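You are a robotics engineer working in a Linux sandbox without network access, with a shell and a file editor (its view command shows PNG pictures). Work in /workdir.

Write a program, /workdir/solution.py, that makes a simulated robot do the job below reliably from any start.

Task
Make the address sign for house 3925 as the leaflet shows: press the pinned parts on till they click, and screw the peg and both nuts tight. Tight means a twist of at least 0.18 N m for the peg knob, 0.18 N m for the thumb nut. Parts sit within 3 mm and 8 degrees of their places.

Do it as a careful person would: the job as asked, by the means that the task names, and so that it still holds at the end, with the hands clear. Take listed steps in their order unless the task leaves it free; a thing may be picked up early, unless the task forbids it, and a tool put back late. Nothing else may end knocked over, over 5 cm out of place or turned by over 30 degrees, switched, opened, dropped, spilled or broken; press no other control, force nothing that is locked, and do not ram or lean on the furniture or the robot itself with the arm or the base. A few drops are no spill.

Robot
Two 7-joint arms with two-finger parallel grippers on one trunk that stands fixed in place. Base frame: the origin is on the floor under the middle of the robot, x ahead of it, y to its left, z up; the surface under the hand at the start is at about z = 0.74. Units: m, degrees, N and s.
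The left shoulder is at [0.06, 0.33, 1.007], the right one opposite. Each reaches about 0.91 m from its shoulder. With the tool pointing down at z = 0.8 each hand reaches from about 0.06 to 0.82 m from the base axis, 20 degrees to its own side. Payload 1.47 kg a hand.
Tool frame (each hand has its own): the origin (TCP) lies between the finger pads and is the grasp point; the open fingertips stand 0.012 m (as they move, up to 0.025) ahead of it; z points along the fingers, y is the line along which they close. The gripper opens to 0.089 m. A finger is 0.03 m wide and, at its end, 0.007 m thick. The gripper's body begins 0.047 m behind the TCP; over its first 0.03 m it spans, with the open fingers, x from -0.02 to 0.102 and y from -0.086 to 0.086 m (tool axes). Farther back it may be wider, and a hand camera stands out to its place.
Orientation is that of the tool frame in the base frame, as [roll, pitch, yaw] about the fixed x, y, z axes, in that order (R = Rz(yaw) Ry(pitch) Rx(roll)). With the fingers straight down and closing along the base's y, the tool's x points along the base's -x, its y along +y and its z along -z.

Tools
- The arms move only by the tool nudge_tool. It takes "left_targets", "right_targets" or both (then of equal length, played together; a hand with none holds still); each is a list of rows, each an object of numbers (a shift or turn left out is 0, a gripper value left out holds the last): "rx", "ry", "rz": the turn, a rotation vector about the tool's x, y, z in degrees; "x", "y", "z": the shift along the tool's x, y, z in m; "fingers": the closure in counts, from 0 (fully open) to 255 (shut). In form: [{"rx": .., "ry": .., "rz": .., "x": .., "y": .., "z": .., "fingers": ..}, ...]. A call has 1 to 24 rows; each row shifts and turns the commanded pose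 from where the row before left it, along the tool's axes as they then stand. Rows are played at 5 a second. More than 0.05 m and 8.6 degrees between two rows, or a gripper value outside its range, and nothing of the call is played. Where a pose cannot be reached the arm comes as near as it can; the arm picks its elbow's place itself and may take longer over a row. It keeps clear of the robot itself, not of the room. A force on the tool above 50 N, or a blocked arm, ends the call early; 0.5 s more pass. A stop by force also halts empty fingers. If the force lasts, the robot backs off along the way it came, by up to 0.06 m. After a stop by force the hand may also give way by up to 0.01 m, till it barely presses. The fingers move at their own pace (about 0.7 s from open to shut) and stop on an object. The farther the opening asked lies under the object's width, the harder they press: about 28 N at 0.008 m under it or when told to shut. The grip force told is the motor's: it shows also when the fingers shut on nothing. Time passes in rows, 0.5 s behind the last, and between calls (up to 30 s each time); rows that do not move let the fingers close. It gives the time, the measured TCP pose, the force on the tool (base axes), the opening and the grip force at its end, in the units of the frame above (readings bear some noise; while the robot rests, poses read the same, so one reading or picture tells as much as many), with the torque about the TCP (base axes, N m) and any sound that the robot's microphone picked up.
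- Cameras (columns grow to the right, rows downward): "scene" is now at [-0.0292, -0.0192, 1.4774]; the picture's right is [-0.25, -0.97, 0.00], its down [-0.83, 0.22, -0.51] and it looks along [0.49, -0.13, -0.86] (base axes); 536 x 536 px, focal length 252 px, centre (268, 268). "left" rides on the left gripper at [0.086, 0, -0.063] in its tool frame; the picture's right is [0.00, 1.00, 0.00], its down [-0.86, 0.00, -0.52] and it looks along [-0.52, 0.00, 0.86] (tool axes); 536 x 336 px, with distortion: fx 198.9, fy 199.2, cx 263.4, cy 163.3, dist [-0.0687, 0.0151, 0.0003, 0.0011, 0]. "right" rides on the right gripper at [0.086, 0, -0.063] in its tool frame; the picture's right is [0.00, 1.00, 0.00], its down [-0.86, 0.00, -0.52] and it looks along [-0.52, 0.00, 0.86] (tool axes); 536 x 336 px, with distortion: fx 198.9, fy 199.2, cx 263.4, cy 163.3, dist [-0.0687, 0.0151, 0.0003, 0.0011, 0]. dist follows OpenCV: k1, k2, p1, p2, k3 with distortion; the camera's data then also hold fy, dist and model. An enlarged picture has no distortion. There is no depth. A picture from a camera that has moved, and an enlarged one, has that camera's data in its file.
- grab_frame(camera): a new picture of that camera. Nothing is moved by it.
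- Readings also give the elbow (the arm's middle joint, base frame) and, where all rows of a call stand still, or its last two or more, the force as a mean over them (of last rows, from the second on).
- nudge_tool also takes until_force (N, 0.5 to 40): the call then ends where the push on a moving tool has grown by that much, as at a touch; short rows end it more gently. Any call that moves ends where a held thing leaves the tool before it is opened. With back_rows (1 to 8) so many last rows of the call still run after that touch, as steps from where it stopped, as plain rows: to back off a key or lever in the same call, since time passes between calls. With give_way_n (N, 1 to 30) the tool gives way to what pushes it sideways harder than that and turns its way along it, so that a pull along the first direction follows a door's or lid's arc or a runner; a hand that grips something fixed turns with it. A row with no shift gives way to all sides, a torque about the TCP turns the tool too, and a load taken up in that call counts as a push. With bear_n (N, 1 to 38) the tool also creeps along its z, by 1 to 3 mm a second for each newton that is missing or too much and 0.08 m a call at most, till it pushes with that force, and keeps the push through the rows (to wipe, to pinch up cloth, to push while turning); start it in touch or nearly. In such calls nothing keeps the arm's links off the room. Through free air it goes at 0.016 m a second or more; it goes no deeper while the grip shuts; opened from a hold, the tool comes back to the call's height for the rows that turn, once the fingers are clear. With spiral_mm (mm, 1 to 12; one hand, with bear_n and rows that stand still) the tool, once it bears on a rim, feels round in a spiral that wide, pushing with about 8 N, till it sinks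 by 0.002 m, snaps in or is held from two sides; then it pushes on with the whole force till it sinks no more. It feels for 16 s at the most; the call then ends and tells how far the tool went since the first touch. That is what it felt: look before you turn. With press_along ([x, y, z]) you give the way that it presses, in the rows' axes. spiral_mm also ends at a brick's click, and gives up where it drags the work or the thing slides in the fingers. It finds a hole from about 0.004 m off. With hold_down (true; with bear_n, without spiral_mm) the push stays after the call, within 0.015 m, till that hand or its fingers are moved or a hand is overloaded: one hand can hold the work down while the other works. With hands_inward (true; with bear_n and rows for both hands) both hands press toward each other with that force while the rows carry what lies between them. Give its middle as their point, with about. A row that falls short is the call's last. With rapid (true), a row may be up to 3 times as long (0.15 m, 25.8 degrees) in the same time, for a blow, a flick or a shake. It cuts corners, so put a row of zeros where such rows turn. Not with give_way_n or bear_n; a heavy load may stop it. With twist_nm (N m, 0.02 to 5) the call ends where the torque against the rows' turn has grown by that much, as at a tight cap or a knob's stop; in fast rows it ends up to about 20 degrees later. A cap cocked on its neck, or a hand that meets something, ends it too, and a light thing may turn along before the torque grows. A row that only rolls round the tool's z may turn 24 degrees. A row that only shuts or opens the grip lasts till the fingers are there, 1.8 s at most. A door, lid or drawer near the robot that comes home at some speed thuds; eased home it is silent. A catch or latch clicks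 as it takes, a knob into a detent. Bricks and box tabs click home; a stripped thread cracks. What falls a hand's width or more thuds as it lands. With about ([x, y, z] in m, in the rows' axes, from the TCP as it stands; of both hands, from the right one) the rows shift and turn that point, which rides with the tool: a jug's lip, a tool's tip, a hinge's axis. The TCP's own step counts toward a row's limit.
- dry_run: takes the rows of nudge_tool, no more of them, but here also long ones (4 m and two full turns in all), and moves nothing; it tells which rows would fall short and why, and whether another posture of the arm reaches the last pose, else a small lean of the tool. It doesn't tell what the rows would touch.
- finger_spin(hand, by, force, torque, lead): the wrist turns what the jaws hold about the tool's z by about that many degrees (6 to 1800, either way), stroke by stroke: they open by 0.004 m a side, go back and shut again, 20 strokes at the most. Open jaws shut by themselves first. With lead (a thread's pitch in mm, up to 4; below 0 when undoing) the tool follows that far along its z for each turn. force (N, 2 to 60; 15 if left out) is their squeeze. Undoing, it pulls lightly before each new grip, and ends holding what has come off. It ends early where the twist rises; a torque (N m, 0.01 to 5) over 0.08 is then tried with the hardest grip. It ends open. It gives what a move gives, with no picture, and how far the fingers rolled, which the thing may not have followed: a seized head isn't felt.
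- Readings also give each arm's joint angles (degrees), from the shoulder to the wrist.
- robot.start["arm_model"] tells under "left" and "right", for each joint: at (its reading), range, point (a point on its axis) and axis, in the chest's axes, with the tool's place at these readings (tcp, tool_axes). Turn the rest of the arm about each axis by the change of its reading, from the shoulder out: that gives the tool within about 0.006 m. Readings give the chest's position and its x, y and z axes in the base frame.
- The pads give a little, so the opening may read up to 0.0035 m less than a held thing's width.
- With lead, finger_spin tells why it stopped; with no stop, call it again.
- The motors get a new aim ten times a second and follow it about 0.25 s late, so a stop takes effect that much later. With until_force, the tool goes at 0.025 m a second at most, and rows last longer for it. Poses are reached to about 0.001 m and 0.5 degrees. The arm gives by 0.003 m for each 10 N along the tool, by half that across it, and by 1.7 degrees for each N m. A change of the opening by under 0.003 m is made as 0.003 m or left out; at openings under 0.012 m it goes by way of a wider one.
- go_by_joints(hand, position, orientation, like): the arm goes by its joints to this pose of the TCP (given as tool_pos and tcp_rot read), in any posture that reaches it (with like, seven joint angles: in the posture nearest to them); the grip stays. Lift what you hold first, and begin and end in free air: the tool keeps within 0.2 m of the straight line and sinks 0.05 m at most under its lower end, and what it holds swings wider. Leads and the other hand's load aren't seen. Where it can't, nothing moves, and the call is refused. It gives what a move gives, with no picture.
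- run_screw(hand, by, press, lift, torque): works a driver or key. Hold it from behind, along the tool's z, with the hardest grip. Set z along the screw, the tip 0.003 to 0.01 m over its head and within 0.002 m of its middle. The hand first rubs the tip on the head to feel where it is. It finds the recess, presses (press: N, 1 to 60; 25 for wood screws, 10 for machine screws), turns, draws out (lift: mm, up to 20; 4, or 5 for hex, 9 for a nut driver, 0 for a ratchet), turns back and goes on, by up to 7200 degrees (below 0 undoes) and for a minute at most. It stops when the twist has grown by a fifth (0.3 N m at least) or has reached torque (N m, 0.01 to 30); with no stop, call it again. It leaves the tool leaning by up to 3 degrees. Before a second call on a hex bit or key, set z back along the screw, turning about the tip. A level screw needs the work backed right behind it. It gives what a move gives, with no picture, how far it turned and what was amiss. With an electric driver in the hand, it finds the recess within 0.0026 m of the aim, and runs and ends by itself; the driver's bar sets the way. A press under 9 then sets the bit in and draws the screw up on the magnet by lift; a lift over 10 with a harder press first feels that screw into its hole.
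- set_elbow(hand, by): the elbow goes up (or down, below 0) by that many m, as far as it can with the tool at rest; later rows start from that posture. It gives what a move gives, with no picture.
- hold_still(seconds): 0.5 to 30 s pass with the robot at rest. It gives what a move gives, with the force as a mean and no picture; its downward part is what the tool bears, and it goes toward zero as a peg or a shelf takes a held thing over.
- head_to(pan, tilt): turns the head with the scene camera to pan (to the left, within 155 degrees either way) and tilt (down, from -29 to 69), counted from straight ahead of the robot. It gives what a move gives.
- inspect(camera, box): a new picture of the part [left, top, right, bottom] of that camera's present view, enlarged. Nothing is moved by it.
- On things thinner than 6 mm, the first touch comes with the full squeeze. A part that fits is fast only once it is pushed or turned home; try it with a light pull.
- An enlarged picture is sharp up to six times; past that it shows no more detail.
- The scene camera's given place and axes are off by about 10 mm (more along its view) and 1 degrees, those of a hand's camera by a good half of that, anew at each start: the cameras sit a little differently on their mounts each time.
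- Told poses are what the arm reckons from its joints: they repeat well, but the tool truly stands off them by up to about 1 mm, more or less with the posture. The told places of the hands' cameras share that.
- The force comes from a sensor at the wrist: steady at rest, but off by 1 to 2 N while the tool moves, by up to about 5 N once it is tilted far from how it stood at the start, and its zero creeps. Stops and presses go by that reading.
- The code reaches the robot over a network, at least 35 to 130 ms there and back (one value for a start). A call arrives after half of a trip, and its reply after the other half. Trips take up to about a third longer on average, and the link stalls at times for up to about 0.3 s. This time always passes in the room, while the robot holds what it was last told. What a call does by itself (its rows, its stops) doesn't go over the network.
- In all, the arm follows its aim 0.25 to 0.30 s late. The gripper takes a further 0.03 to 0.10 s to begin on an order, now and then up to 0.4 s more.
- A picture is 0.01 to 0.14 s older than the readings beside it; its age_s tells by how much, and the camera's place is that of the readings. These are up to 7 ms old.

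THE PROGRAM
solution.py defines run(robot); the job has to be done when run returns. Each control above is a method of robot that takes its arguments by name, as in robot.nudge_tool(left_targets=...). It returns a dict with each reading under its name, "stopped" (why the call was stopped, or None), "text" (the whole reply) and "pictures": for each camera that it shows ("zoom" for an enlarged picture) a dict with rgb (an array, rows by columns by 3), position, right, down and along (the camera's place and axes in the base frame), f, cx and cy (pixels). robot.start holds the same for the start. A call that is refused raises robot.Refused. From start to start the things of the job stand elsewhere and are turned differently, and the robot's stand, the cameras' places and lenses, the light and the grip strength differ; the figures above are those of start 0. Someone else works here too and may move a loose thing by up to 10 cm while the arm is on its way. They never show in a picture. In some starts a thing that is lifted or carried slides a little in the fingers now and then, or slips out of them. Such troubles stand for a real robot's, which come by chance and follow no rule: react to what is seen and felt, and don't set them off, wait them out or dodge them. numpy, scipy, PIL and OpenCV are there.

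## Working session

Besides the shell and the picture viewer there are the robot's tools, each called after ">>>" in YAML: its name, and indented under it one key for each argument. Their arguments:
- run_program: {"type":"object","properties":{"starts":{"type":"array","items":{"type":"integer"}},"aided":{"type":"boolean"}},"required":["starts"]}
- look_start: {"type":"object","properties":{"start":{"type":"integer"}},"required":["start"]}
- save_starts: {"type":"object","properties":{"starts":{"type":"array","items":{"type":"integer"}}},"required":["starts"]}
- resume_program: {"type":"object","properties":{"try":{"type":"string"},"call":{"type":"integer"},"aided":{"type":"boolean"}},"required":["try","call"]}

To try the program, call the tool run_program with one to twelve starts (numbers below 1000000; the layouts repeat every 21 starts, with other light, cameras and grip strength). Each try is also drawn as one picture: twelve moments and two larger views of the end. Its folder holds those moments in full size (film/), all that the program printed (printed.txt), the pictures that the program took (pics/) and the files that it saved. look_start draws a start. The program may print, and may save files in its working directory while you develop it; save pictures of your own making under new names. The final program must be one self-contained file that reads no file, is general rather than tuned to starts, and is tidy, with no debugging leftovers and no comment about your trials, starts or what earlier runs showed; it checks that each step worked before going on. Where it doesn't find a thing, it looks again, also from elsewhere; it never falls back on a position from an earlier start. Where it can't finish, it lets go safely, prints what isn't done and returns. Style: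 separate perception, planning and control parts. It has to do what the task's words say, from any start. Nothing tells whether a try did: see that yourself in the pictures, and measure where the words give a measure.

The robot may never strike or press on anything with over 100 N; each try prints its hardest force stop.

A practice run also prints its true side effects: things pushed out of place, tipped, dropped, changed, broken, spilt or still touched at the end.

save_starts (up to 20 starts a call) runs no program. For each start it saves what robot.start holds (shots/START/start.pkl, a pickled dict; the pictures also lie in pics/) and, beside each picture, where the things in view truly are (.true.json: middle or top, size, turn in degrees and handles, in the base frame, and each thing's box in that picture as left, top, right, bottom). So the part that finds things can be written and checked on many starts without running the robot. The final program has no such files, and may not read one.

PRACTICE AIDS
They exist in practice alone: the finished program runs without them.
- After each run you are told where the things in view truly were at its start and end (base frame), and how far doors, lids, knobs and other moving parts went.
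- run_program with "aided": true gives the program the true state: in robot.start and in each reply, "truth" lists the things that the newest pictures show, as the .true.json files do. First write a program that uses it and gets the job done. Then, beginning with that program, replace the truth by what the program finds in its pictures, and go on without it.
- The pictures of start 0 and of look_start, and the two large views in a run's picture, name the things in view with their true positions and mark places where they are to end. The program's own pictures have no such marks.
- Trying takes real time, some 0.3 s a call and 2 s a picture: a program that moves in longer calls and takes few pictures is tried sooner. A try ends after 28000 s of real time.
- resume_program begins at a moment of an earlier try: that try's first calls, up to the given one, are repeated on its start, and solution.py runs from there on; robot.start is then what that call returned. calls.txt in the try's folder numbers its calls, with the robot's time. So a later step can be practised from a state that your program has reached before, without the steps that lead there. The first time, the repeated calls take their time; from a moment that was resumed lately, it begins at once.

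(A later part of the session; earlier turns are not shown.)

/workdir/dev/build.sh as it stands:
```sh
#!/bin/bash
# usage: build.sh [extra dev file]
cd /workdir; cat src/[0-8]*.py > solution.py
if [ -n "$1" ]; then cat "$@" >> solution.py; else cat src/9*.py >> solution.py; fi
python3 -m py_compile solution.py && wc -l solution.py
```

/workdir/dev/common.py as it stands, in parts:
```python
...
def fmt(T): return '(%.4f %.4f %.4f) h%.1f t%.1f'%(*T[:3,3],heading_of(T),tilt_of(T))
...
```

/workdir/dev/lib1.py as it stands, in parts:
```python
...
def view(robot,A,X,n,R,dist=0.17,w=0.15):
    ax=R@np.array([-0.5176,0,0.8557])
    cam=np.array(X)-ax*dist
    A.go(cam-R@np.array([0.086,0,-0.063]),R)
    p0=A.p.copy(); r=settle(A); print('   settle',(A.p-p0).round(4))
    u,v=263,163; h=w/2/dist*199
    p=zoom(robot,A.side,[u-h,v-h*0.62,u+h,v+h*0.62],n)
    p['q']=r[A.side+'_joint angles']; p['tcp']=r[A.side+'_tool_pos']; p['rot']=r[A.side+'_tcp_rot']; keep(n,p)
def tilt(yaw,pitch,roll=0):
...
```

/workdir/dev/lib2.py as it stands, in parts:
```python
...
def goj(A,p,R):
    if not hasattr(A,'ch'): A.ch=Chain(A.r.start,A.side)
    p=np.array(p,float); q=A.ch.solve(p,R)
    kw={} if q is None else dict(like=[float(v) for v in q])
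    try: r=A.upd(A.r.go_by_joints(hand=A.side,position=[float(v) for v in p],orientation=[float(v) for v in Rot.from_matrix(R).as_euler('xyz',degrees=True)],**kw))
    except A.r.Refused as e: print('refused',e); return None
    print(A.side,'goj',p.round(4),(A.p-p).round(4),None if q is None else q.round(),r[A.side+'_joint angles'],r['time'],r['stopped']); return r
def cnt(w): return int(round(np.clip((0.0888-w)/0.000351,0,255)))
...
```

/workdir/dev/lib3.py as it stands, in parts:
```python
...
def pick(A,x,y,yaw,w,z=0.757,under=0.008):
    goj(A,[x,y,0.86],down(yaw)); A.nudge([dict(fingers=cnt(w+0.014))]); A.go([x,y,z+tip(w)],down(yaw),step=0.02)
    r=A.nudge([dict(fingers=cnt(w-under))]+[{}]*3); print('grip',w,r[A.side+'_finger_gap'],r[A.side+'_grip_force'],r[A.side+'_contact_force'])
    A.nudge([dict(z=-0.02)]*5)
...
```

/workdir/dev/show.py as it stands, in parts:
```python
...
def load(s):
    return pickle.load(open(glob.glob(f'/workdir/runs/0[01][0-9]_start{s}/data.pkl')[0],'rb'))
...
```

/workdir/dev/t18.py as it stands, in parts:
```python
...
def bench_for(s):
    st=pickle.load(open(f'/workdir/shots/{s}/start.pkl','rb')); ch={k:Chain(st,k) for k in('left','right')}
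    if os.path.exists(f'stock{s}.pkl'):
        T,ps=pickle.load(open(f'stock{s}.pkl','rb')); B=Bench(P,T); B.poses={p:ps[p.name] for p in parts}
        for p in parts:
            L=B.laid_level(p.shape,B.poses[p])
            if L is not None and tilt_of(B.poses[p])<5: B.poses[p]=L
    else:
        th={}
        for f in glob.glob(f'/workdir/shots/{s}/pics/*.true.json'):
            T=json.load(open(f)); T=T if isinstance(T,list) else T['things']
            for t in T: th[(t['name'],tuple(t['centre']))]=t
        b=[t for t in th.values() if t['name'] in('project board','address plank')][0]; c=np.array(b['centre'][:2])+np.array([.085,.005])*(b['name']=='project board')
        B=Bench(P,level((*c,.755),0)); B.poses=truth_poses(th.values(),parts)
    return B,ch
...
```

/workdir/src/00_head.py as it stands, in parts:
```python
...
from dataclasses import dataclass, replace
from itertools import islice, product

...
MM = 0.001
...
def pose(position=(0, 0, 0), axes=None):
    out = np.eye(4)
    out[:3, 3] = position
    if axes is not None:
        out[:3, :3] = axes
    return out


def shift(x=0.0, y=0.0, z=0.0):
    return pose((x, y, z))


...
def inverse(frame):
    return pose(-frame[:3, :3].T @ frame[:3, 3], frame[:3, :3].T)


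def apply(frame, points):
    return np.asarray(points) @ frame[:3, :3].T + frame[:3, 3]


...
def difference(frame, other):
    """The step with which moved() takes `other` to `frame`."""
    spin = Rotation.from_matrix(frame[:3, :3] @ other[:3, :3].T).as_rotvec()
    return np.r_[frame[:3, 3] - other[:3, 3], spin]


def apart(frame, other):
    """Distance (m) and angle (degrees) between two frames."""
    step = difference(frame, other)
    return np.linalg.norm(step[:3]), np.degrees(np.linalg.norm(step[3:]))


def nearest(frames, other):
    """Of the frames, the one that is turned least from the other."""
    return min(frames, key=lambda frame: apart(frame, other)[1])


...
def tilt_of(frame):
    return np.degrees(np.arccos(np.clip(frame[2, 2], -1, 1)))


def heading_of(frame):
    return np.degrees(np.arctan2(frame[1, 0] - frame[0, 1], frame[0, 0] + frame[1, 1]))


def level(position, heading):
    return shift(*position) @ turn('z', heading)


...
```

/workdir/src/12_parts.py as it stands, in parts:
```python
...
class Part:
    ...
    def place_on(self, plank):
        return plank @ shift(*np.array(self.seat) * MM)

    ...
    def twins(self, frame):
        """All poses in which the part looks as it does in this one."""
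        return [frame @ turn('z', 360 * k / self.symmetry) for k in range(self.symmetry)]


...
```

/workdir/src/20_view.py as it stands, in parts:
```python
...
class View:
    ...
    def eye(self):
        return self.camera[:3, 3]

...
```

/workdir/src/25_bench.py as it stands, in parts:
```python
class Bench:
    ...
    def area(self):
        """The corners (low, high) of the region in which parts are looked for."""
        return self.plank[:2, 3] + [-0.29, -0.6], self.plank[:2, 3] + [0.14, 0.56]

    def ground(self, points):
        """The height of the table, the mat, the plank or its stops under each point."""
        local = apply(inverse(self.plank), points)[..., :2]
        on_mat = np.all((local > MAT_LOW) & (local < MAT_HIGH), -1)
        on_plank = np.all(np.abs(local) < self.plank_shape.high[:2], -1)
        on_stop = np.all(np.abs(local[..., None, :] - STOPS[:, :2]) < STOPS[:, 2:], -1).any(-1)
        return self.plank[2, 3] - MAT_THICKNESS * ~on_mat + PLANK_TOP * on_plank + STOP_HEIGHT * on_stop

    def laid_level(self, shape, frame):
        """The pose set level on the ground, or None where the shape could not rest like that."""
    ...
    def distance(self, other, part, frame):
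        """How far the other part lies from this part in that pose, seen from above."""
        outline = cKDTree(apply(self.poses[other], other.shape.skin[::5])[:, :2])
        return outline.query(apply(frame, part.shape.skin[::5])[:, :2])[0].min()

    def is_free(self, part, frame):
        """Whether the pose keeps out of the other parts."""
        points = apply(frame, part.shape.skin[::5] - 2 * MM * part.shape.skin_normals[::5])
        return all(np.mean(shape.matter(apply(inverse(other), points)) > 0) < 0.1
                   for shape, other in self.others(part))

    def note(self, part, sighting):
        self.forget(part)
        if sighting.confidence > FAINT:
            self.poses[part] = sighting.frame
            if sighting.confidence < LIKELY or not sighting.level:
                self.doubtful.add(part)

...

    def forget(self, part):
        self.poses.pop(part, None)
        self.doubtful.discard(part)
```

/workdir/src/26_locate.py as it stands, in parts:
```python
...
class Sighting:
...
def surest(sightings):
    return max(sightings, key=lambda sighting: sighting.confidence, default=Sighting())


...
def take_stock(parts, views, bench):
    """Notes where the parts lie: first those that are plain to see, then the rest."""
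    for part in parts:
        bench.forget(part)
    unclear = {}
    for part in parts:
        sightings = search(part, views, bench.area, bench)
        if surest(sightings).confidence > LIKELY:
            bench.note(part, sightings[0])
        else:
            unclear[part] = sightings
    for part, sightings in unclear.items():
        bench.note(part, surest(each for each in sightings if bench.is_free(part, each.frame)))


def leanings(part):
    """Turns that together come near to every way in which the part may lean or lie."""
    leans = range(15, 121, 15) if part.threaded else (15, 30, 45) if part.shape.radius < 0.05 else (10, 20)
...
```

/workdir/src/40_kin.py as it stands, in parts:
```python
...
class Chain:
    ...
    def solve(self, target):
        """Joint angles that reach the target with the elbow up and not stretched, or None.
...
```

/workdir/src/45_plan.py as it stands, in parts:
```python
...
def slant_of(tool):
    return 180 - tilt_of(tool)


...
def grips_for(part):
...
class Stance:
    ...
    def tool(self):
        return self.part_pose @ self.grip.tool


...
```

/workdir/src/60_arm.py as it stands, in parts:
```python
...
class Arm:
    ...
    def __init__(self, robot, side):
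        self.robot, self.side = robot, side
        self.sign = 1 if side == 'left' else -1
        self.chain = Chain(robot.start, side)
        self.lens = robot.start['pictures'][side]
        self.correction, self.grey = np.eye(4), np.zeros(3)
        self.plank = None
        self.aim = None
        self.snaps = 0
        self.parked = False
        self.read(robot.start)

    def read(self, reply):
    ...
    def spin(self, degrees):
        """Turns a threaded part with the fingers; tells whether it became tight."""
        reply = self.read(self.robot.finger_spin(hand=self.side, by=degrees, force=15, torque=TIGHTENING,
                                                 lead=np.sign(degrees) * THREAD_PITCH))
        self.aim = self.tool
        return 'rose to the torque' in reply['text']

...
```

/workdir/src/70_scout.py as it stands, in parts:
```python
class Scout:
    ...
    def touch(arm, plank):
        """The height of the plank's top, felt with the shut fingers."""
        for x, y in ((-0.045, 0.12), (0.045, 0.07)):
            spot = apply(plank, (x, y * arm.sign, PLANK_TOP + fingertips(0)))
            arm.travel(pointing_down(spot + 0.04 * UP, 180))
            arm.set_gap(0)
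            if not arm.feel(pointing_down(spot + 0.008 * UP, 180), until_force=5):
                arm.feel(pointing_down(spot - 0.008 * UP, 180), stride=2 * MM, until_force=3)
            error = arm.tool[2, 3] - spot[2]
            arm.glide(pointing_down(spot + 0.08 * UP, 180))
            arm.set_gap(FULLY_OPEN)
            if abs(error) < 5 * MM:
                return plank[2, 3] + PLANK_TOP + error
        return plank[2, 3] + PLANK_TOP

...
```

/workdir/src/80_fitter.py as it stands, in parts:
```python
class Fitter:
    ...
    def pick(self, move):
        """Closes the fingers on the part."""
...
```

```bash
cd /workdir/dev; cat > mock.py <<'E'
import sys
from t18 import *
exec(compile(open('/workdir/src/90_main.py').read(),'90_main','exec'),globals())
import common
G=common.__dict__
exec(compile(open('/workdir/src/90_main.py').read(),'90_main','exec'),G)
s=int(sys.argv[1]); pdrop=float(sys.argv[2]); rng=np.random.default_rng(s)
B0,ch=bench_for(s); PL=level(B0.plank[:3,3],heading_of(B0.plank)); B0.plank=PL; TR=dict(B0.poses); st=pickle.load(open(f'/workdir/shots/{s}/start.pkl','rb'))
class R:
    class Refused(Exception): pass
    def __init__(s):
        s.start=st; s.T={k:pose(st[k+'_tool_pos'],Rotation.from_euler('xyz',st[k+'_tcp_rot'],degrees=True).as_matrix()) for k in ch}; s.gap={k:.0888 for k in ch}; s.j={k:np.array(st[k+'_joint angles']) for k in ch}; s.held=None; s.t=0; s.n=0
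    def rep(s,stopped=None,text=''):
        r={'stopped':stopped,'text':text,'time':s.t}; s.n+=1
        for k in ch:
            r[k+'_tool_pos']=s.T[k][:3,3]; r[k+'_tcp_rot']=Rotation.from_matrix(s.T[k][:3,:3]).as_euler('xyz',degrees=True); r[k+'_finger_gap']=s.gap[k]; r[k+'_joint angles']=s.j[k]
        pic=dict(st['pictures']['left']); pic['rgb']=pic['rgb'][:16,:16]; r['pictures']={'zoom':pic,'scene':pic}; return r
    def hold_still(s,seconds): s.t+=seconds; return s.rep()
    def head_to(s,**k): return s.rep()
    def grab_frame(s,**k): return s.rep()
    def inspect(s,camera,box): assert 0<=box[0]<box[2]<=536 and 0<=box[1]<box[3]<=336,box; return s.rep()
    def go_by_joints(s,hand,position,orientation,like): s.T[hand]=pose(position,Rotation.from_euler('xyz',orientation,degrees=True).as_matrix()); s.j[hand]=np.array(like); s.t+=3; return s.rep()
    def finger_spin(s,hand,by,**k):
        p=s.held[0]; s.held=None; TR[p]=shift(z=-.003)@TR[p]; s.T[hand]=shift(z=-.003)@s.T[hand]; s.gap[hand]=.04; s.t+=60
        return s.rep(text='rose to the torque' if TR[p][2,3]<p.place_on(PL)[2,3]+.001 else '')
    def nudge_tool(s,left_targets=None,right_targets=None,until_force=None,bear_n=None,**kw):
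        k='left' if left_targets else 'right'; rows=left_targets or right_targets; assert 1<=len(rows)<=24; s.t+=.5+.2*len(rows); text=''
        for r in rows:
            d=np.array([r.get(c,0) for c in 'xyz']); w=np.array([r.get('r'+c,0) for c in 'xyz']); assert np.linalg.norm(d)<=.05 and np.linalg.norm(w)<=8.6
            s.T[k]=s.T[k]@pose(d,Rotation.from_rotvec(w,degrees=True).as_matrix())
            if 'fingers' in r:
                g=(1-r['fingers']/255)*.0895
                if g<s.gap[k]:
                    for p,F in TR.items():
                        for gr in GR[p]:
                            if any(apart(W@gr.tool,s.T[k])[0]<.002 and apart(W@gr.tool,s.T[k])[1]<10 for W in [F]) and g<gr.width<s.gap[k]: s.held=(p,inverse(s.T[k])@F); g=gr.width-.0005; break
                    if s.held is None:
                        for p,F in TR.items():
                            if p.symmetry>2 and np.linalg.norm(apply(s.T[k],(0,0,.02))-apply(F,(0,0,p.face*MM-.003)))<.009 and g<p.pinches[0][4]*MM<s.gap[k]: s.held=(p,inverse(s.T[k])@F); g=p.pinches[0][4]*MM
                elif s.held:
                    p=s.held[0]; s.held=None; L=B0.laid_level(p.shape,TR[p]); TR[p]=TR[p] if L is None else L
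                s.gap[k]=g
            if s.held:
                p=s.held[0]; TR[p]=s.T[k]@s.held[1]; seat=p.place_on(PL)
                if np.linalg.norm((TR[p]-seat)[:2,3])<.003:
                    low=seat[2,3]+(.0055 if p.threaded else .002 if p.pushes else 0)
                    if until_force and TR[p][2,3]<low: s.T[k]=shift(z=low-TR[p][2,3])@s.T[k]; TR[p]=s.T[k]@s.held[1]; return s.rep('force')
                if np.linalg.norm(d[:2])>.01 and rng.random()<pdrop:
                    print('   [drop]',p.name); s.held=None; s.gap[k]-=.01; TR[p]=level((*TR[p][:2,3],B0.ground(TR[p][:3,3])),heading_of(TR[p])+rng.normal(0,30)); return s.rep('left the tool')
        if bear_n and bear_n>15: text='heard: snap'
        j=ch[k].solve(s.T[k])
        if j is None: print('   unreachable',k,fmt(s.T[k]))
        else: s.j[k]=j
        return s.rep(text=text)
GR={p:[g for g in grips_for(p)] if p.symmetry<3 else [] for p in parts}
def near(shape,F,lim=.02):
    c=[(np.linalg.norm(apply(T,shape.middle)-apply(F,shape.middle)),p) for p,T in TR.items() if p.shape is shape]
    d,p=min(c,key=lambda x:x[0]); return nearest(p.twins(TR[p]),F) if d<lim else None
def m_refine(shape,F,*a,**k):
    if shape.radius>.2: return PL
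    T=near(shape,F); return F if T is None else T
def m_search(p,views,area,bench):
    out=[]
    for q,T in TR.items():
        if q.shape is p.shape and q.colour==p.colour and np.all(T[:2,3]>area[0]) and np.all(T[:2,3]<area[1]) and bench.is_free(p,T):
            lv=bench.laid_level(p.shape,T) is not None and tilt_of(T)<4; out.append(Sighting(T,.6 if lv else .35,lv))
    return sorted(out,key=lambda x:-x.confidence)
def m_leaning(p,mid,views,bench):
    T=near(p.shape,shift(*mid)@shift(*-p.shape.middle),.03); return Sighting() if T is None else Sighting(T,.7)
G.update(sign_parts=lambda:parts,find_plank=lambda *a:PL.copy(),calibrate=lambda *a:(PL.copy(),np.eye(4)),mat_grey=lambda *a:np.zeros(3),refine=m_refine,home_in=lambda p,F,*a:m_refine(p.shape,F),search=m_search,sight_leaning=m_leaning,
  edge_share=lambda shape,F,*a:(.8 if shape.radius>.2 or near(shape,F,.004) is not None else .1,100),
  sight=lambda p,F,views,slack,others=(),is_level=False:Sighting(m_refine(p.shape,F),.8 if near(p.shape,F) is not None else .1,is_level))
r=R(); G['run'](r); print('time %.0f calls %d'%(r.t,r.n),[round(np.linalg.norm(min(((TR[q]-p.place_on(PL))[:3,3] for q in parts if q.shape is p.shape),key=np.linalg.norm))*1000) for p in parts])
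E
export OMP_NUM_THREADS=1; (timeout 500 python3 mock.py 18 0 > a.txt 2>&1 &  timeout 500 python3 mock.py 13 0.04 > b.txt 2>&1; wait); cat a.txt; echo; cat b.txt
```

```text
The sign is complete.
time 928 calls 509 [2, 2, 2, 2, 2, 2, 2, 2, 2, 2, 0, 1, 0, 1, 1]

   unreachable left (0.7194 -0.0053 0.8317) h0.0 t180.0
   unreachable left (0.7194 -0.0053 0.8317) h0.0 t180.0
   unreachable left (0.7194 -0.0053 0.7997) h0.0 t180.0
   unreachable left (0.7194 -0.0053 0.7837) h0.0 t180.0
   unreachable left (0.7194 -0.0053 0.8717) h0.0 t180.0
   unreachable left (0.7194 -0.0053 0.8717) h0.0 t180.0
   [drop] lower slat
lower slat: it is not in the fingers
lower slat: there is no way to take it
lower slat: there is no way to take it
lower slat: there is no way to take it
lower slat: there is no way to take it
lower slat: there is no way to take it
lower slat: there is no way to take it
lower slat: there is no way to take it
lower slat: there is no way to take it
Not done: lower slat, upper slat, yellow daisy, orange daisy, pink daisy, digit three, digit nine, digit two, digit five, lantern, peg knob, hanger batten, near thumb nut, far thumb nut.
time 305 calls 244 [2, 89, 109, 96, 193, 147, 144, 191, 142, 428, 239, 262, 231, 243, 336]
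```

```bash
cd /workdir; sed -i 's/for x, y in ((-0.045, 0.12), (0.045, 0.07)):/for y in (0.12, 0.19):/; s/spot = apply(plank, (x, y \* arm.sign, PLANK_TOP + fingertips(0)))/spot = apply(plank, (-0.045, y * arm.sign, PLANK_TOP + fingertips(0)))/' src/70_scout.py
cd dev; python3 - <<'E'
s=open('mock.py').read()
s=s.replace("if np.linalg.norm(d[:2])>.01 and rng.random()<pdrop:","B0.poses=TR\n                if np.linalg.norm(d[:2])>.01 and rng.random()<pdrop and all(B0.distance(q,p,TR[p])>.01 for q in TR if q is not p):").replace("rng.normal(0,30)","rng.normal(0,10)")
open('mock.py','w').write(s)
E
cat > x_log.py <<'E'


# ---- development logging ----
import pickle as _pk, time as _tm
_LOG=[]; _NOW=[0.0]
def _f(T): return 'None' if T is None else '(%.1f %.1f %.1f) h%.1f t%.1f'%(*T[:3,3]*1000,heading_of(T),tilt_of(T))
def _say(*a): print('[%4.0f]'%_NOW[0],*a,file=_OUT,flush=True)
_OUT=open('trace.txt','w')
_print=print
def print(*a,**k):
    _print(*a,**k)
    if 'file' not in k: _print('[%4.0f] !!'%_NOW[0],*a,file=_OUT,flush=True)
def _wrap(owner,name,after=None,before=None):
    g=owner[name] if isinstance(owner,dict) else getattr(owner,name)
    def w(*a,**k):
        if before: before(*a,**k)
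        r=g(*a,**k)
        if after: after(r,*a,**k)
        return r
    if isinstance(owner,dict): owner[name]=w
    else: setattr(owner,name,w)
def _rd(r,arm,reply):
    _NOW[0]=reply.get('time',0)
    ex=[l for l in reply['text'].split('\n') if not l.startswith(('time','left_','right_','chest','head','truth','left joints','right joints','picture'))]
    if ex and _NOW[0]>0 and any(e.strip() for e in ex): _say('     ',arm.side,_f(arm.tool),'gap %.1f'%(arm.gap*1000),np.round(reply[arm.side+'_contact_force'],1),' | '.join(ex)[:170])
_wrap(Arm,'read',_rd)
def _sv(v,arm,box):
    _LOG.append(dict(t=_NOW[0],side=arm.side,rgb=v.rgb,told=v.told,camera=v.camera,f=v.focal,c=v.centre,blinds=v.blinds,grey=v.grey)); v.n=len(_LOG)-1
_wrap(Arm,'shoot',_sv)
_wrap(Arm,'bear',lambda r,a,f,**k:_say('   bear',f,k,_f(a.tool),'gap %.1f'%(a.gap*1000)))
_wrap(Scout,'calibrate',lambda r,s,a:_say('calibrate',a.side,r,_f(a.plank),(difference(a.correction,np.eye(4))*1000).round(1),a.grey.round(2)))
_wrap(Bench,'note',lambda r,b,p,s:_say('   note',p.name,'%.2f'%s.confidence,s.level,_f(s.frame)))
_G=globals()
_wrap(_G,'sight_leaning',lambda r,p,m,vs,b:_say('   examine',p.name,[v.n for v in vs],'%.2f'%r.confidence,_f(r.frame)))
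_wrap(_G,'sight_held',lambda r,p,e,v,o:_say('   held',v.n,'%.2f'%r.confidence,_f(inverse(e)@r.frame),'at',_f(r.frame)))
_wrap(_G,'sight_seat',lambda r,p,v,b,h:_say('   seat %.2f'%r.confidence,_f(inverse(p.place_on(b.plank))@r.frame)))
_wrap(Scout,'confirm',lambda r,s,a,p:_say('   confirm',len(_LOG)-1,_f(r),'was',_f(s.bench.poses[p])))
_wrap(Fitter,'carry_out',before=lambda f,m:_say('MOVE',m.part.name,'final' if m.final else 'aside',m.pick.side,'cost %.1f'%m.cost,'slant %.0f/%.0f'%(slant_of(m.pick.tool),slant_of(m.put.tool)),'from',_f(m.pick.part_pose),'to',_f(m.put.part_pose)))
_wrap(Fitter,'pick',lambda r,f,m:_say('   picked gap %.1f'%(f.arm.gap*1000),'j',f.arm.joints.round()))
_wrap(Fitter,'height_over',lambda r,f,s:_say('   height %.1f'%(r*1000),_f(inverse(s)@f.arm.tool@f.held)))
_es=edge_share
def _vf(f,p,s): _say('   verify',len(_LOG))
_wrap(Fitter,'verify',before=_vf)
_run=run
def run(robot):
    t0=_tm.time()
    try: _run(robot)
    finally:
        _pk.dump(_LOG,open('views.pkl','wb')); print('sim %.0f s, real %.0f s'%(_NOW[0],_tm.time()-t0))
E
export OMP_NUM_THREADS=1; (timeout 500 python3 mock.py 2 0.03 > a.txt 2>&1 &  timeout 500 python3 mock.py 13 0.06 > b.txt 2>&1; wait); cat a.txt; echo; cat b.txt; cd ..; dev/build.sh src/90_main.py dev/x_log.py
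```

```text
   [drop] digit three
digit three: it is not in the fingers
   [drop] digit nine
digit nine: it is not in the fingers
   [drop] digit two
digit two: it is not in the fingers
   [drop] digit five
digit five: it is not in the fingers
The sign is complete.
time 1105 calls 650 [2, 2, 2, 2, 2, 2, 2, 2, 2, 2, 0, 1, 0, 1, 1]

   [drop] orange daisy
orange daisy: it is not in the fingers
   [drop] digit two
digit two: it is not in the fingers
   [drop] digit two
digit two: it is not in the fingers
near thumb nut: it does not sit on its seat
near thumb nut: it does not sit on its seat
near thumb nut: it does not sit on its seat
near thumb nut: it does not sit on its seat
near thumb nut: it does not sit on its seat
near thumb nut: there is no way to take it
far thumb nut: it was not found
far thumb nut: it was not found
far thumb nut: it was not found
far thumb nut: it was not found
far thumb nut: it was not found
far thumb nut: it was not found
far thumb nut: it was not found
far thumb nut: it was not found
far thumb nut: it was not found
Not done: far thumb nut.
time 1545 calls 884 [2, 2, 2, 2, 2, 2, 2, 2, 2, 2, 0, 1, 0, 1, 104]
1920 solution.py
```

```bash
cd /workdir; python3 - <<'E'
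s=open('src/26_locate.py').read()
s=s.replace('''        bench.note(part, surest(each for each in sightings if bench.is_free(part, each.frame)))
''','''        bench.note(part, surest(each for each in sightings if bench.is_free(part, each.frame)))
    for part, other in combinations(parts, 2):
        if part.shape is other.shape and part.colour == other.colour and bench.way(other, part) < 0.01:
            bench.swap(part, other)
''')
open('src/26_locate.py','w').write(s)
s=open('src/25_bench.py').read()
s=s.replace('''    def is_free(self''','''    def way(self, other, part):
        """How far the other part lies from this part's seat, seen from above."""
        if other not in self.poses:
            return np.inf
        return np.linalg.norm((self.poses[other] - part.place_on(self.plank))[:2, 3])

    def is_free(self''')
s=s.replace('''    def forget(self''','''    def swap(self, part, other):
        """Lets two parts that look alike change their roles."""
        roles = {part: other, other: part}
        self.poses = {roles.get(each, each): frame for each, frame in self.poses.items()}
        self.doubtful = {roles.get(each, each) for each in self.doubtful}

    def forget(self''')
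open('src/25_bench.py','w').write(s)
s=open('src/00_head.py').read()
s=s.replace("import islice,","import combinations, islice,"); open('src/00_head.py','w').write(s)
E
dev/build.sh src/90_main.py dev/x_log.py
```

```text
1935 solution.py
```

>>> run_program:
  starts: [18,2,13,15]

```text
start 18: the program ran to its end; ended at 1262 s after 514 calls; force stops 0; side effects: none; picture: runs/014_start18/film.png
truly, at the start (base frame, m): lantern ornament middle [0.44, 0.279, 0.765], turned -90.0 degrees; hanger batten middle [0.346, 0.34, 0.76], turned 171.0 degrees; planter frame middle [0.565, -0.41, 0.787], turned -90.0 degrees; planter slat middle [0.362, -0.18, 0.759], turned 0.0 degrees; planter slat middle [0.362, -0.365, 0.759], turned 0.0 degrees; digit five middle [0.365, -0.01, 0.76], turned -29.0 degrees; digit three middle [0.436, 0.063, 0.76], turned -90.0 degrees; digit two middle [0.435, -0.034, 0.76], turned -90.0 degrees; digit nine middle [0.435, -0.131, 0.76], turned -90.0 degrees; wooden daisy middle [0.432, -0.225, 0.762], turned -90.0 degrees; wooden daisy middle [0.432, -0.305, 0.762], turned -90.0 degrees; wooden daisy middle [0.419, -0.475, 0.76], turned -41.0 degrees; peg knob middle [0.369, 0.08, 0.771], turned 109.0 degrees; thumb nut middle [0.37, 0.184, 0.764], turned 141.0 degrees; thumb nut middle [0.304, -0.147, 0.752], turned 106.0 degrees; project board middle [0.49, -0.03, 0.751], turned -90.0 degrees
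truly, at the end (base frame, m): lantern ornament middle [0.575, 0.182, 0.777], turned -90.0 degrees; hanger batten middle [0.574, 0.278, 0.772], turned -90.0 degrees; planter frame middle [0.576, -0.294, 0.799], turned -90.0 degrees; planter slat middle [0.576, -0.273, 0.828], turned -90.0 degrees; planter slat middle [0.576, -0.315, 0.828], turned -90.0 degrees; digit five middle [0.576, -0.129, 0.773], turned -90.0 degrees; digit three middle [0.576, 0.093, 0.773], turned -90.0 degrees; digit two middle [0.575, -0.055, 0.773], turned -90.0 degrees; digit nine middle [0.575, 0.019, 0.773], turned -90.0 degrees; wooden daisy middle [0.576, -0.195, 0.774], turned -90.0 degrees; wooden daisy middle [0.625, -0.211, 0.774], turned -53.0 degrees; wooden daisy middle [0.527, -0.212, 0.774], turned -54.0 degrees; peg knob middle [0.574, 0.218, 0.789], turned -81.0 degrees; thumb nut middle [0.626, 0.263, 0.786], turned -57.0 degrees; thumb nut middle [0.522, 0.262, 0.786], turned -118.0 degrees
The sign is complete.
sim 1262 s, real 2013 s

start 2: the program ran to its end; ended at 1457 s after 581 calls; force stops 0; side effects: none; picture: runs/014_start2/film.png
truly, at the start (base frame, m): lantern ornament middle [0.54, 0.279, 0.765], turned -90.0 degrees; hanger batten middle [0.461, 0.27, 0.76], turned -180.0 degrees; planter frame middle [0.58, -0.504, 0.783], turned -8.0 degrees; planter slat middle [0.462, -0.18, 0.759], turned 0.0 degrees; planter slat middle [0.462, -0.365, 0.759], turned 0.0 degrees; digit five middle [0.536, 0.16, 0.76], turned -90.0 degrees; digit three middle [0.517, 0.065, 0.76], turned 165.0 degrees; digit two middle [0.535, -0.034, 0.76], turned -90.0 degrees; digit nine middle [0.549, -0.117, 0.76], turned 131.0 degrees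; wooden daisy middle [0.52, -0.218, 0.762], turned 20.0 degrees; wooden daisy middle [0.542, -0.297, 0.762], turned 43.0 degrees; wooden daisy middle [0.682, -0.365, 0.762], turned 2.0 degrees; peg knob middle [0.522, 0.353, 0.771], turned -6.0 degrees; thumb nut middle [0.421, -0.074, 0.764], turned 110.0 degrees; thumb nut middle [0.404, 0.148, 0.752], turned -20.0 degrees; project board middle [0.59, -0.03, 0.751], turned -90.0 degrees
truly, at the end (base frame, m): lantern ornament middle [0.675, 0.182, 0.777], turned -90.0 degrees; hanger batten middle [0.675, 0.279, 0.772], turned -90.0 degrees; planter frame middle [0.676, -0.293, 0.799], turned -90.0 degrees; planter slat middle [0.676, -0.272, 0.828], turned -90.0 degrees; planter slat middle [0.676, -0.314, 0.828], turned -90.0 degrees; digit five middle [0.676, -0.128, 0.773], turned -90.0 degrees; digit three middle [0.676, 0.094, 0.773], turned -90.0 degrees; digit two middle [0.675, -0.055, 0.773], turned -90.0 degrees; digit nine middle [0.675, 0.02, 0.773], turned -90.0 degrees; wooden daisy middle [0.676, -0.194, 0.774], turned 18.0 degrees; wooden daisy middle [0.725, -0.211, 0.774], turned 90.0 degrees; wooden daisy middle [0.627, -0.211, 0.774], turned -18.0 degrees; peg knob middle [0.674, 0.219, 0.789], turned 165.0 degrees; thumb nut middle [0.622, 0.262, 0.786], turned -79.0 degrees; thumb nut middle [0.726, 0.263, 0.786], turned 140.0 degrees
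digit three: the right hand was stopped: stopped in row 3 (right hand): the held thing left the tool; the commanded pose is now the measured one
digit nine: the left hand was stopped: stopped in row 3 (left hand): the held thing left the tool; the commanded pose is now the measured one
digit two: the left hand was stopped: stopped in row 3 (left hand): the held thing left the tool; the commanded pose is now the measured one
digit two: it is not in the fingers
hanger batten: it has been moved
far thumb nut: it is not in the fingers
The sign is complete.
sim 1456 s, real 2274 s

start 13: the program ran to its end; ended at 1844 s after 821 calls; force stops 0; side effects: none; picture: runs/014_start13/film.png
truly, at the start (base frame, m): lantern ornament middle [0.562, 0.317, 0.765], turned -163.0 degrees; hanger batten middle [0.461, 0.22, 0.76], turned -180.0 degrees; planter frame middle [0.614, -0.568, 0.772], turned 89.0 degrees; planter slat middle [0.462, -0.23, 0.759], turned 0.0 degrees; planter slat middle [0.448, -0.489, 0.759], turned 156.0 degrees; digit five middle [0.549, 0.23, 0.76], turned 87.0 degrees; digit three middle [0.536, 0.013, 0.76], turned -90.0 degrees; digit two middle [0.535, -0.084, 0.76], turned -90.0 degrees; digit nine middle [0.546, -0.171, 0.76], turned -144.0 degrees; wooden daisy middle [0.532, -0.275, 0.762], turned -90.0 degrees; wooden daisy middle [0.532, -0.355, 0.762], turned -90.0 degrees; wooden daisy middle [0.587, -0.449, 0.762], turned -28.0 degrees; peg knob middle [0.453, 0.03, 0.771], turned 157.0 degrees; thumb nut middle [0.416, 0.087, 0.764], turned -47.0 degrees; thumb nut middle [0.438, -0.056, 0.764], turned 107.0 degrees; project board middle [0.59, -0.08, 0.751], turned -90.0 degrees
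truly, at the end (base frame, m): lantern ornament middle [0.675, 0.133, 0.777], turned -90.0 degrees; hanger batten middle [0.674, 0.23, 0.772], turned -90.0 degrees; planter frame middle [0.676, -0.343, 0.799], turned -90.0 degrees; planter slat middle [0.676, -0.364, 0.828], turned 91.0 degrees; planter slat middle [0.676, -0.322, 0.828], turned 90.0 degrees; digit five middle [0.676, -0.178, 0.773], turned -90.0 degrees; digit three middle [0.675, 0.044, 0.773], turned -90.0 degrees; digit two middle [0.675, -0.104, 0.773], turned -90.0 degrees; digit nine middle [0.675, -0.03, 0.773], turned -90.0 degrees; wooden daisy middle [0.676, -0.244, 0.774], turned -90.0 degrees; wooden daisy middle [0.725, -0.261, 0.774], turned -54.0 degrees; wooden daisy middle [0.627, -0.261, 0.774], turned -18.0 degrees; peg knob middle [0.674, 0.169, 0.789], turned -28.0 degrees; thumb nut middle [0.622, 0.213, 0.786], turned 113.0 degrees; thumb nut middle [0.738, 0.19, 0.78], turned -44.0 degrees
lower slat: something is in the way of the fingers
digit three: the right hand was stopped: stopped in row 3 (right hand): the held thing left the tool; the commanded pose is now the measured one
digit three: it is not in the fingers
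digit five: the right hand was stopped: stopped in row 2 (right hand): the held thing left the tool; the commanded pose is now the measured one
hanger batten: it is not in the fingers
near thumb nut: it is not in the fingers
far thumb nut: it is not in the fingers
far thumb nut: it was not found
far thumb nut: it was not found
far thumb nut: it was not found
far thumb nut: it was not found
far thumb nut: it was not found
far thumb nut: it was not found
far thumb nut: it was not found
far thumb nut: it was not found
Not done: far thumb nut.
sim 1844 s, real 2662 s

start 15: the program ran to its end; ended at 176 s after 89 calls; force stops 0; side effects: none; picture: runs/014_start15/film.png
truly, at the start (base frame, m): lantern ornament middle [0.39, 0.279, 0.765], turned -90.0 degrees; hanger batten middle [0.311, 0.27, 0.76], turned -180.0 degrees; planter frame middle [0.555, -0.475, 0.787], turned 73.0 degrees; planter slat middle [0.312, -0.18, 0.759], turned 0.0 degrees; planter slat middle [0.312, -0.365, 0.759], turned 0.0 degrees; digit five middle [0.386, 0.16, 0.76], turned -90.0 degrees; digit three middle [0.386, 0.063, 0.76], turned -90.0 degrees; digit two middle [0.383, -0.056, 0.76], turned 176.0 degrees; digit nine middle [0.385, -0.131, 0.76], turned -90.0 degrees; wooden daisy middle [0.393, -0.235, 0.762], turned 24.0 degrees; wooden daisy middle [0.382, -0.305, 0.762], turned -90.0 degrees; wooden daisy middle [0.435, -0.498, 0.747], turned -174.0 degrees; peg knob middle [0.284, 0.027, 0.771], turned -124.0 degrees; thumb nut middle [0.301, 0.077, 0.764], turned -102.0 degrees; thumb nut middle [0.268, -0.051, 0.764], turned -106.0 degrees; project board middle [0.44, -0.03, 0.751], turned -90.0 degrees
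truly, at the end (base frame, m): lantern ornament middle [0.39, 0.279, 0.765], turned -90.0 degrees; hanger batten middle [0.311, 0.27, 0.76], turned -180.0 degrees; planter frame middle [0.555, -0.475, 0.787], turned 73.0 degrees; planter slat middle [0.312, -0.18, 0.759], turned 0.0 degrees; planter slat middle [0.312, -0.365, 0.759], turned 0.0 degrees; digit five middle [0.386, 0.16, 0.76], turned -90.0 degrees; digit three middle [0.386, 0.063, 0.76], turned -90.0 degrees; digit two middle [0.383, -0.056, 0.76], turned 176.0 degrees; digit nine middle [0.385, -0.131, 0.76], turned -90.0 degrees; wooden daisy middle [0.393, -0.235, 0.762], turned 24.0 degrees; wooden daisy middle [0.382, -0.305, 0.762], turned -90.0 degrees; wooden daisy middle [0.435, -0.498, 0.747], turned -174.0 degrees; peg knob middle [0.284, 0.027, 0.771], turned -124.0 degrees; thumb nut middle [0.301, 0.077, 0.764], turned -102.0 degrees; thumb nut middle [0.268, -0.051, 0.764], turned -106.0 degrees
planter frame: a pose is out of reach
planter frame: a pose is out of reach
planter frame: a pose is out of reach
planter frame: a pose is out of reach
planter frame: a pose is out of reach
planter frame: a pose is out of reach
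planter frame: a pose is out of reach
planter frame: a pose is out of reach
planter frame: a pose is out of reach
Not done: planter frame, lower slat, upper slat, yellow daisy, orange daisy, pink daisy, digit three, digit nine, digit two, digit five, lantern, peg knob, hanger batten, near thumb nut, far thumb nut.
sim 176 s, real 299 s
```

```bash
cd /workdir; ls; wc -l src/*
```

```text
__pycache__
dev
pics
runs
shots
solution.py
src
start0
   99 src/00_head.py
  172 src/10_shape.py
   69 src/11_kit.py
   67 src/12_parts.py
  196 src/20_view.py
   40 src/22_calib.py
  120 src/24_find.py
  104 src/25_bench.py
  140 src/26_locate.py
  107 src/40_kin.py
  210 src/45_plan.py
  159 src/60_arm.py
  147 src/70_scout.py
  212 src/80_fitter.py
   44 src/90_main.py
 1886 total
```

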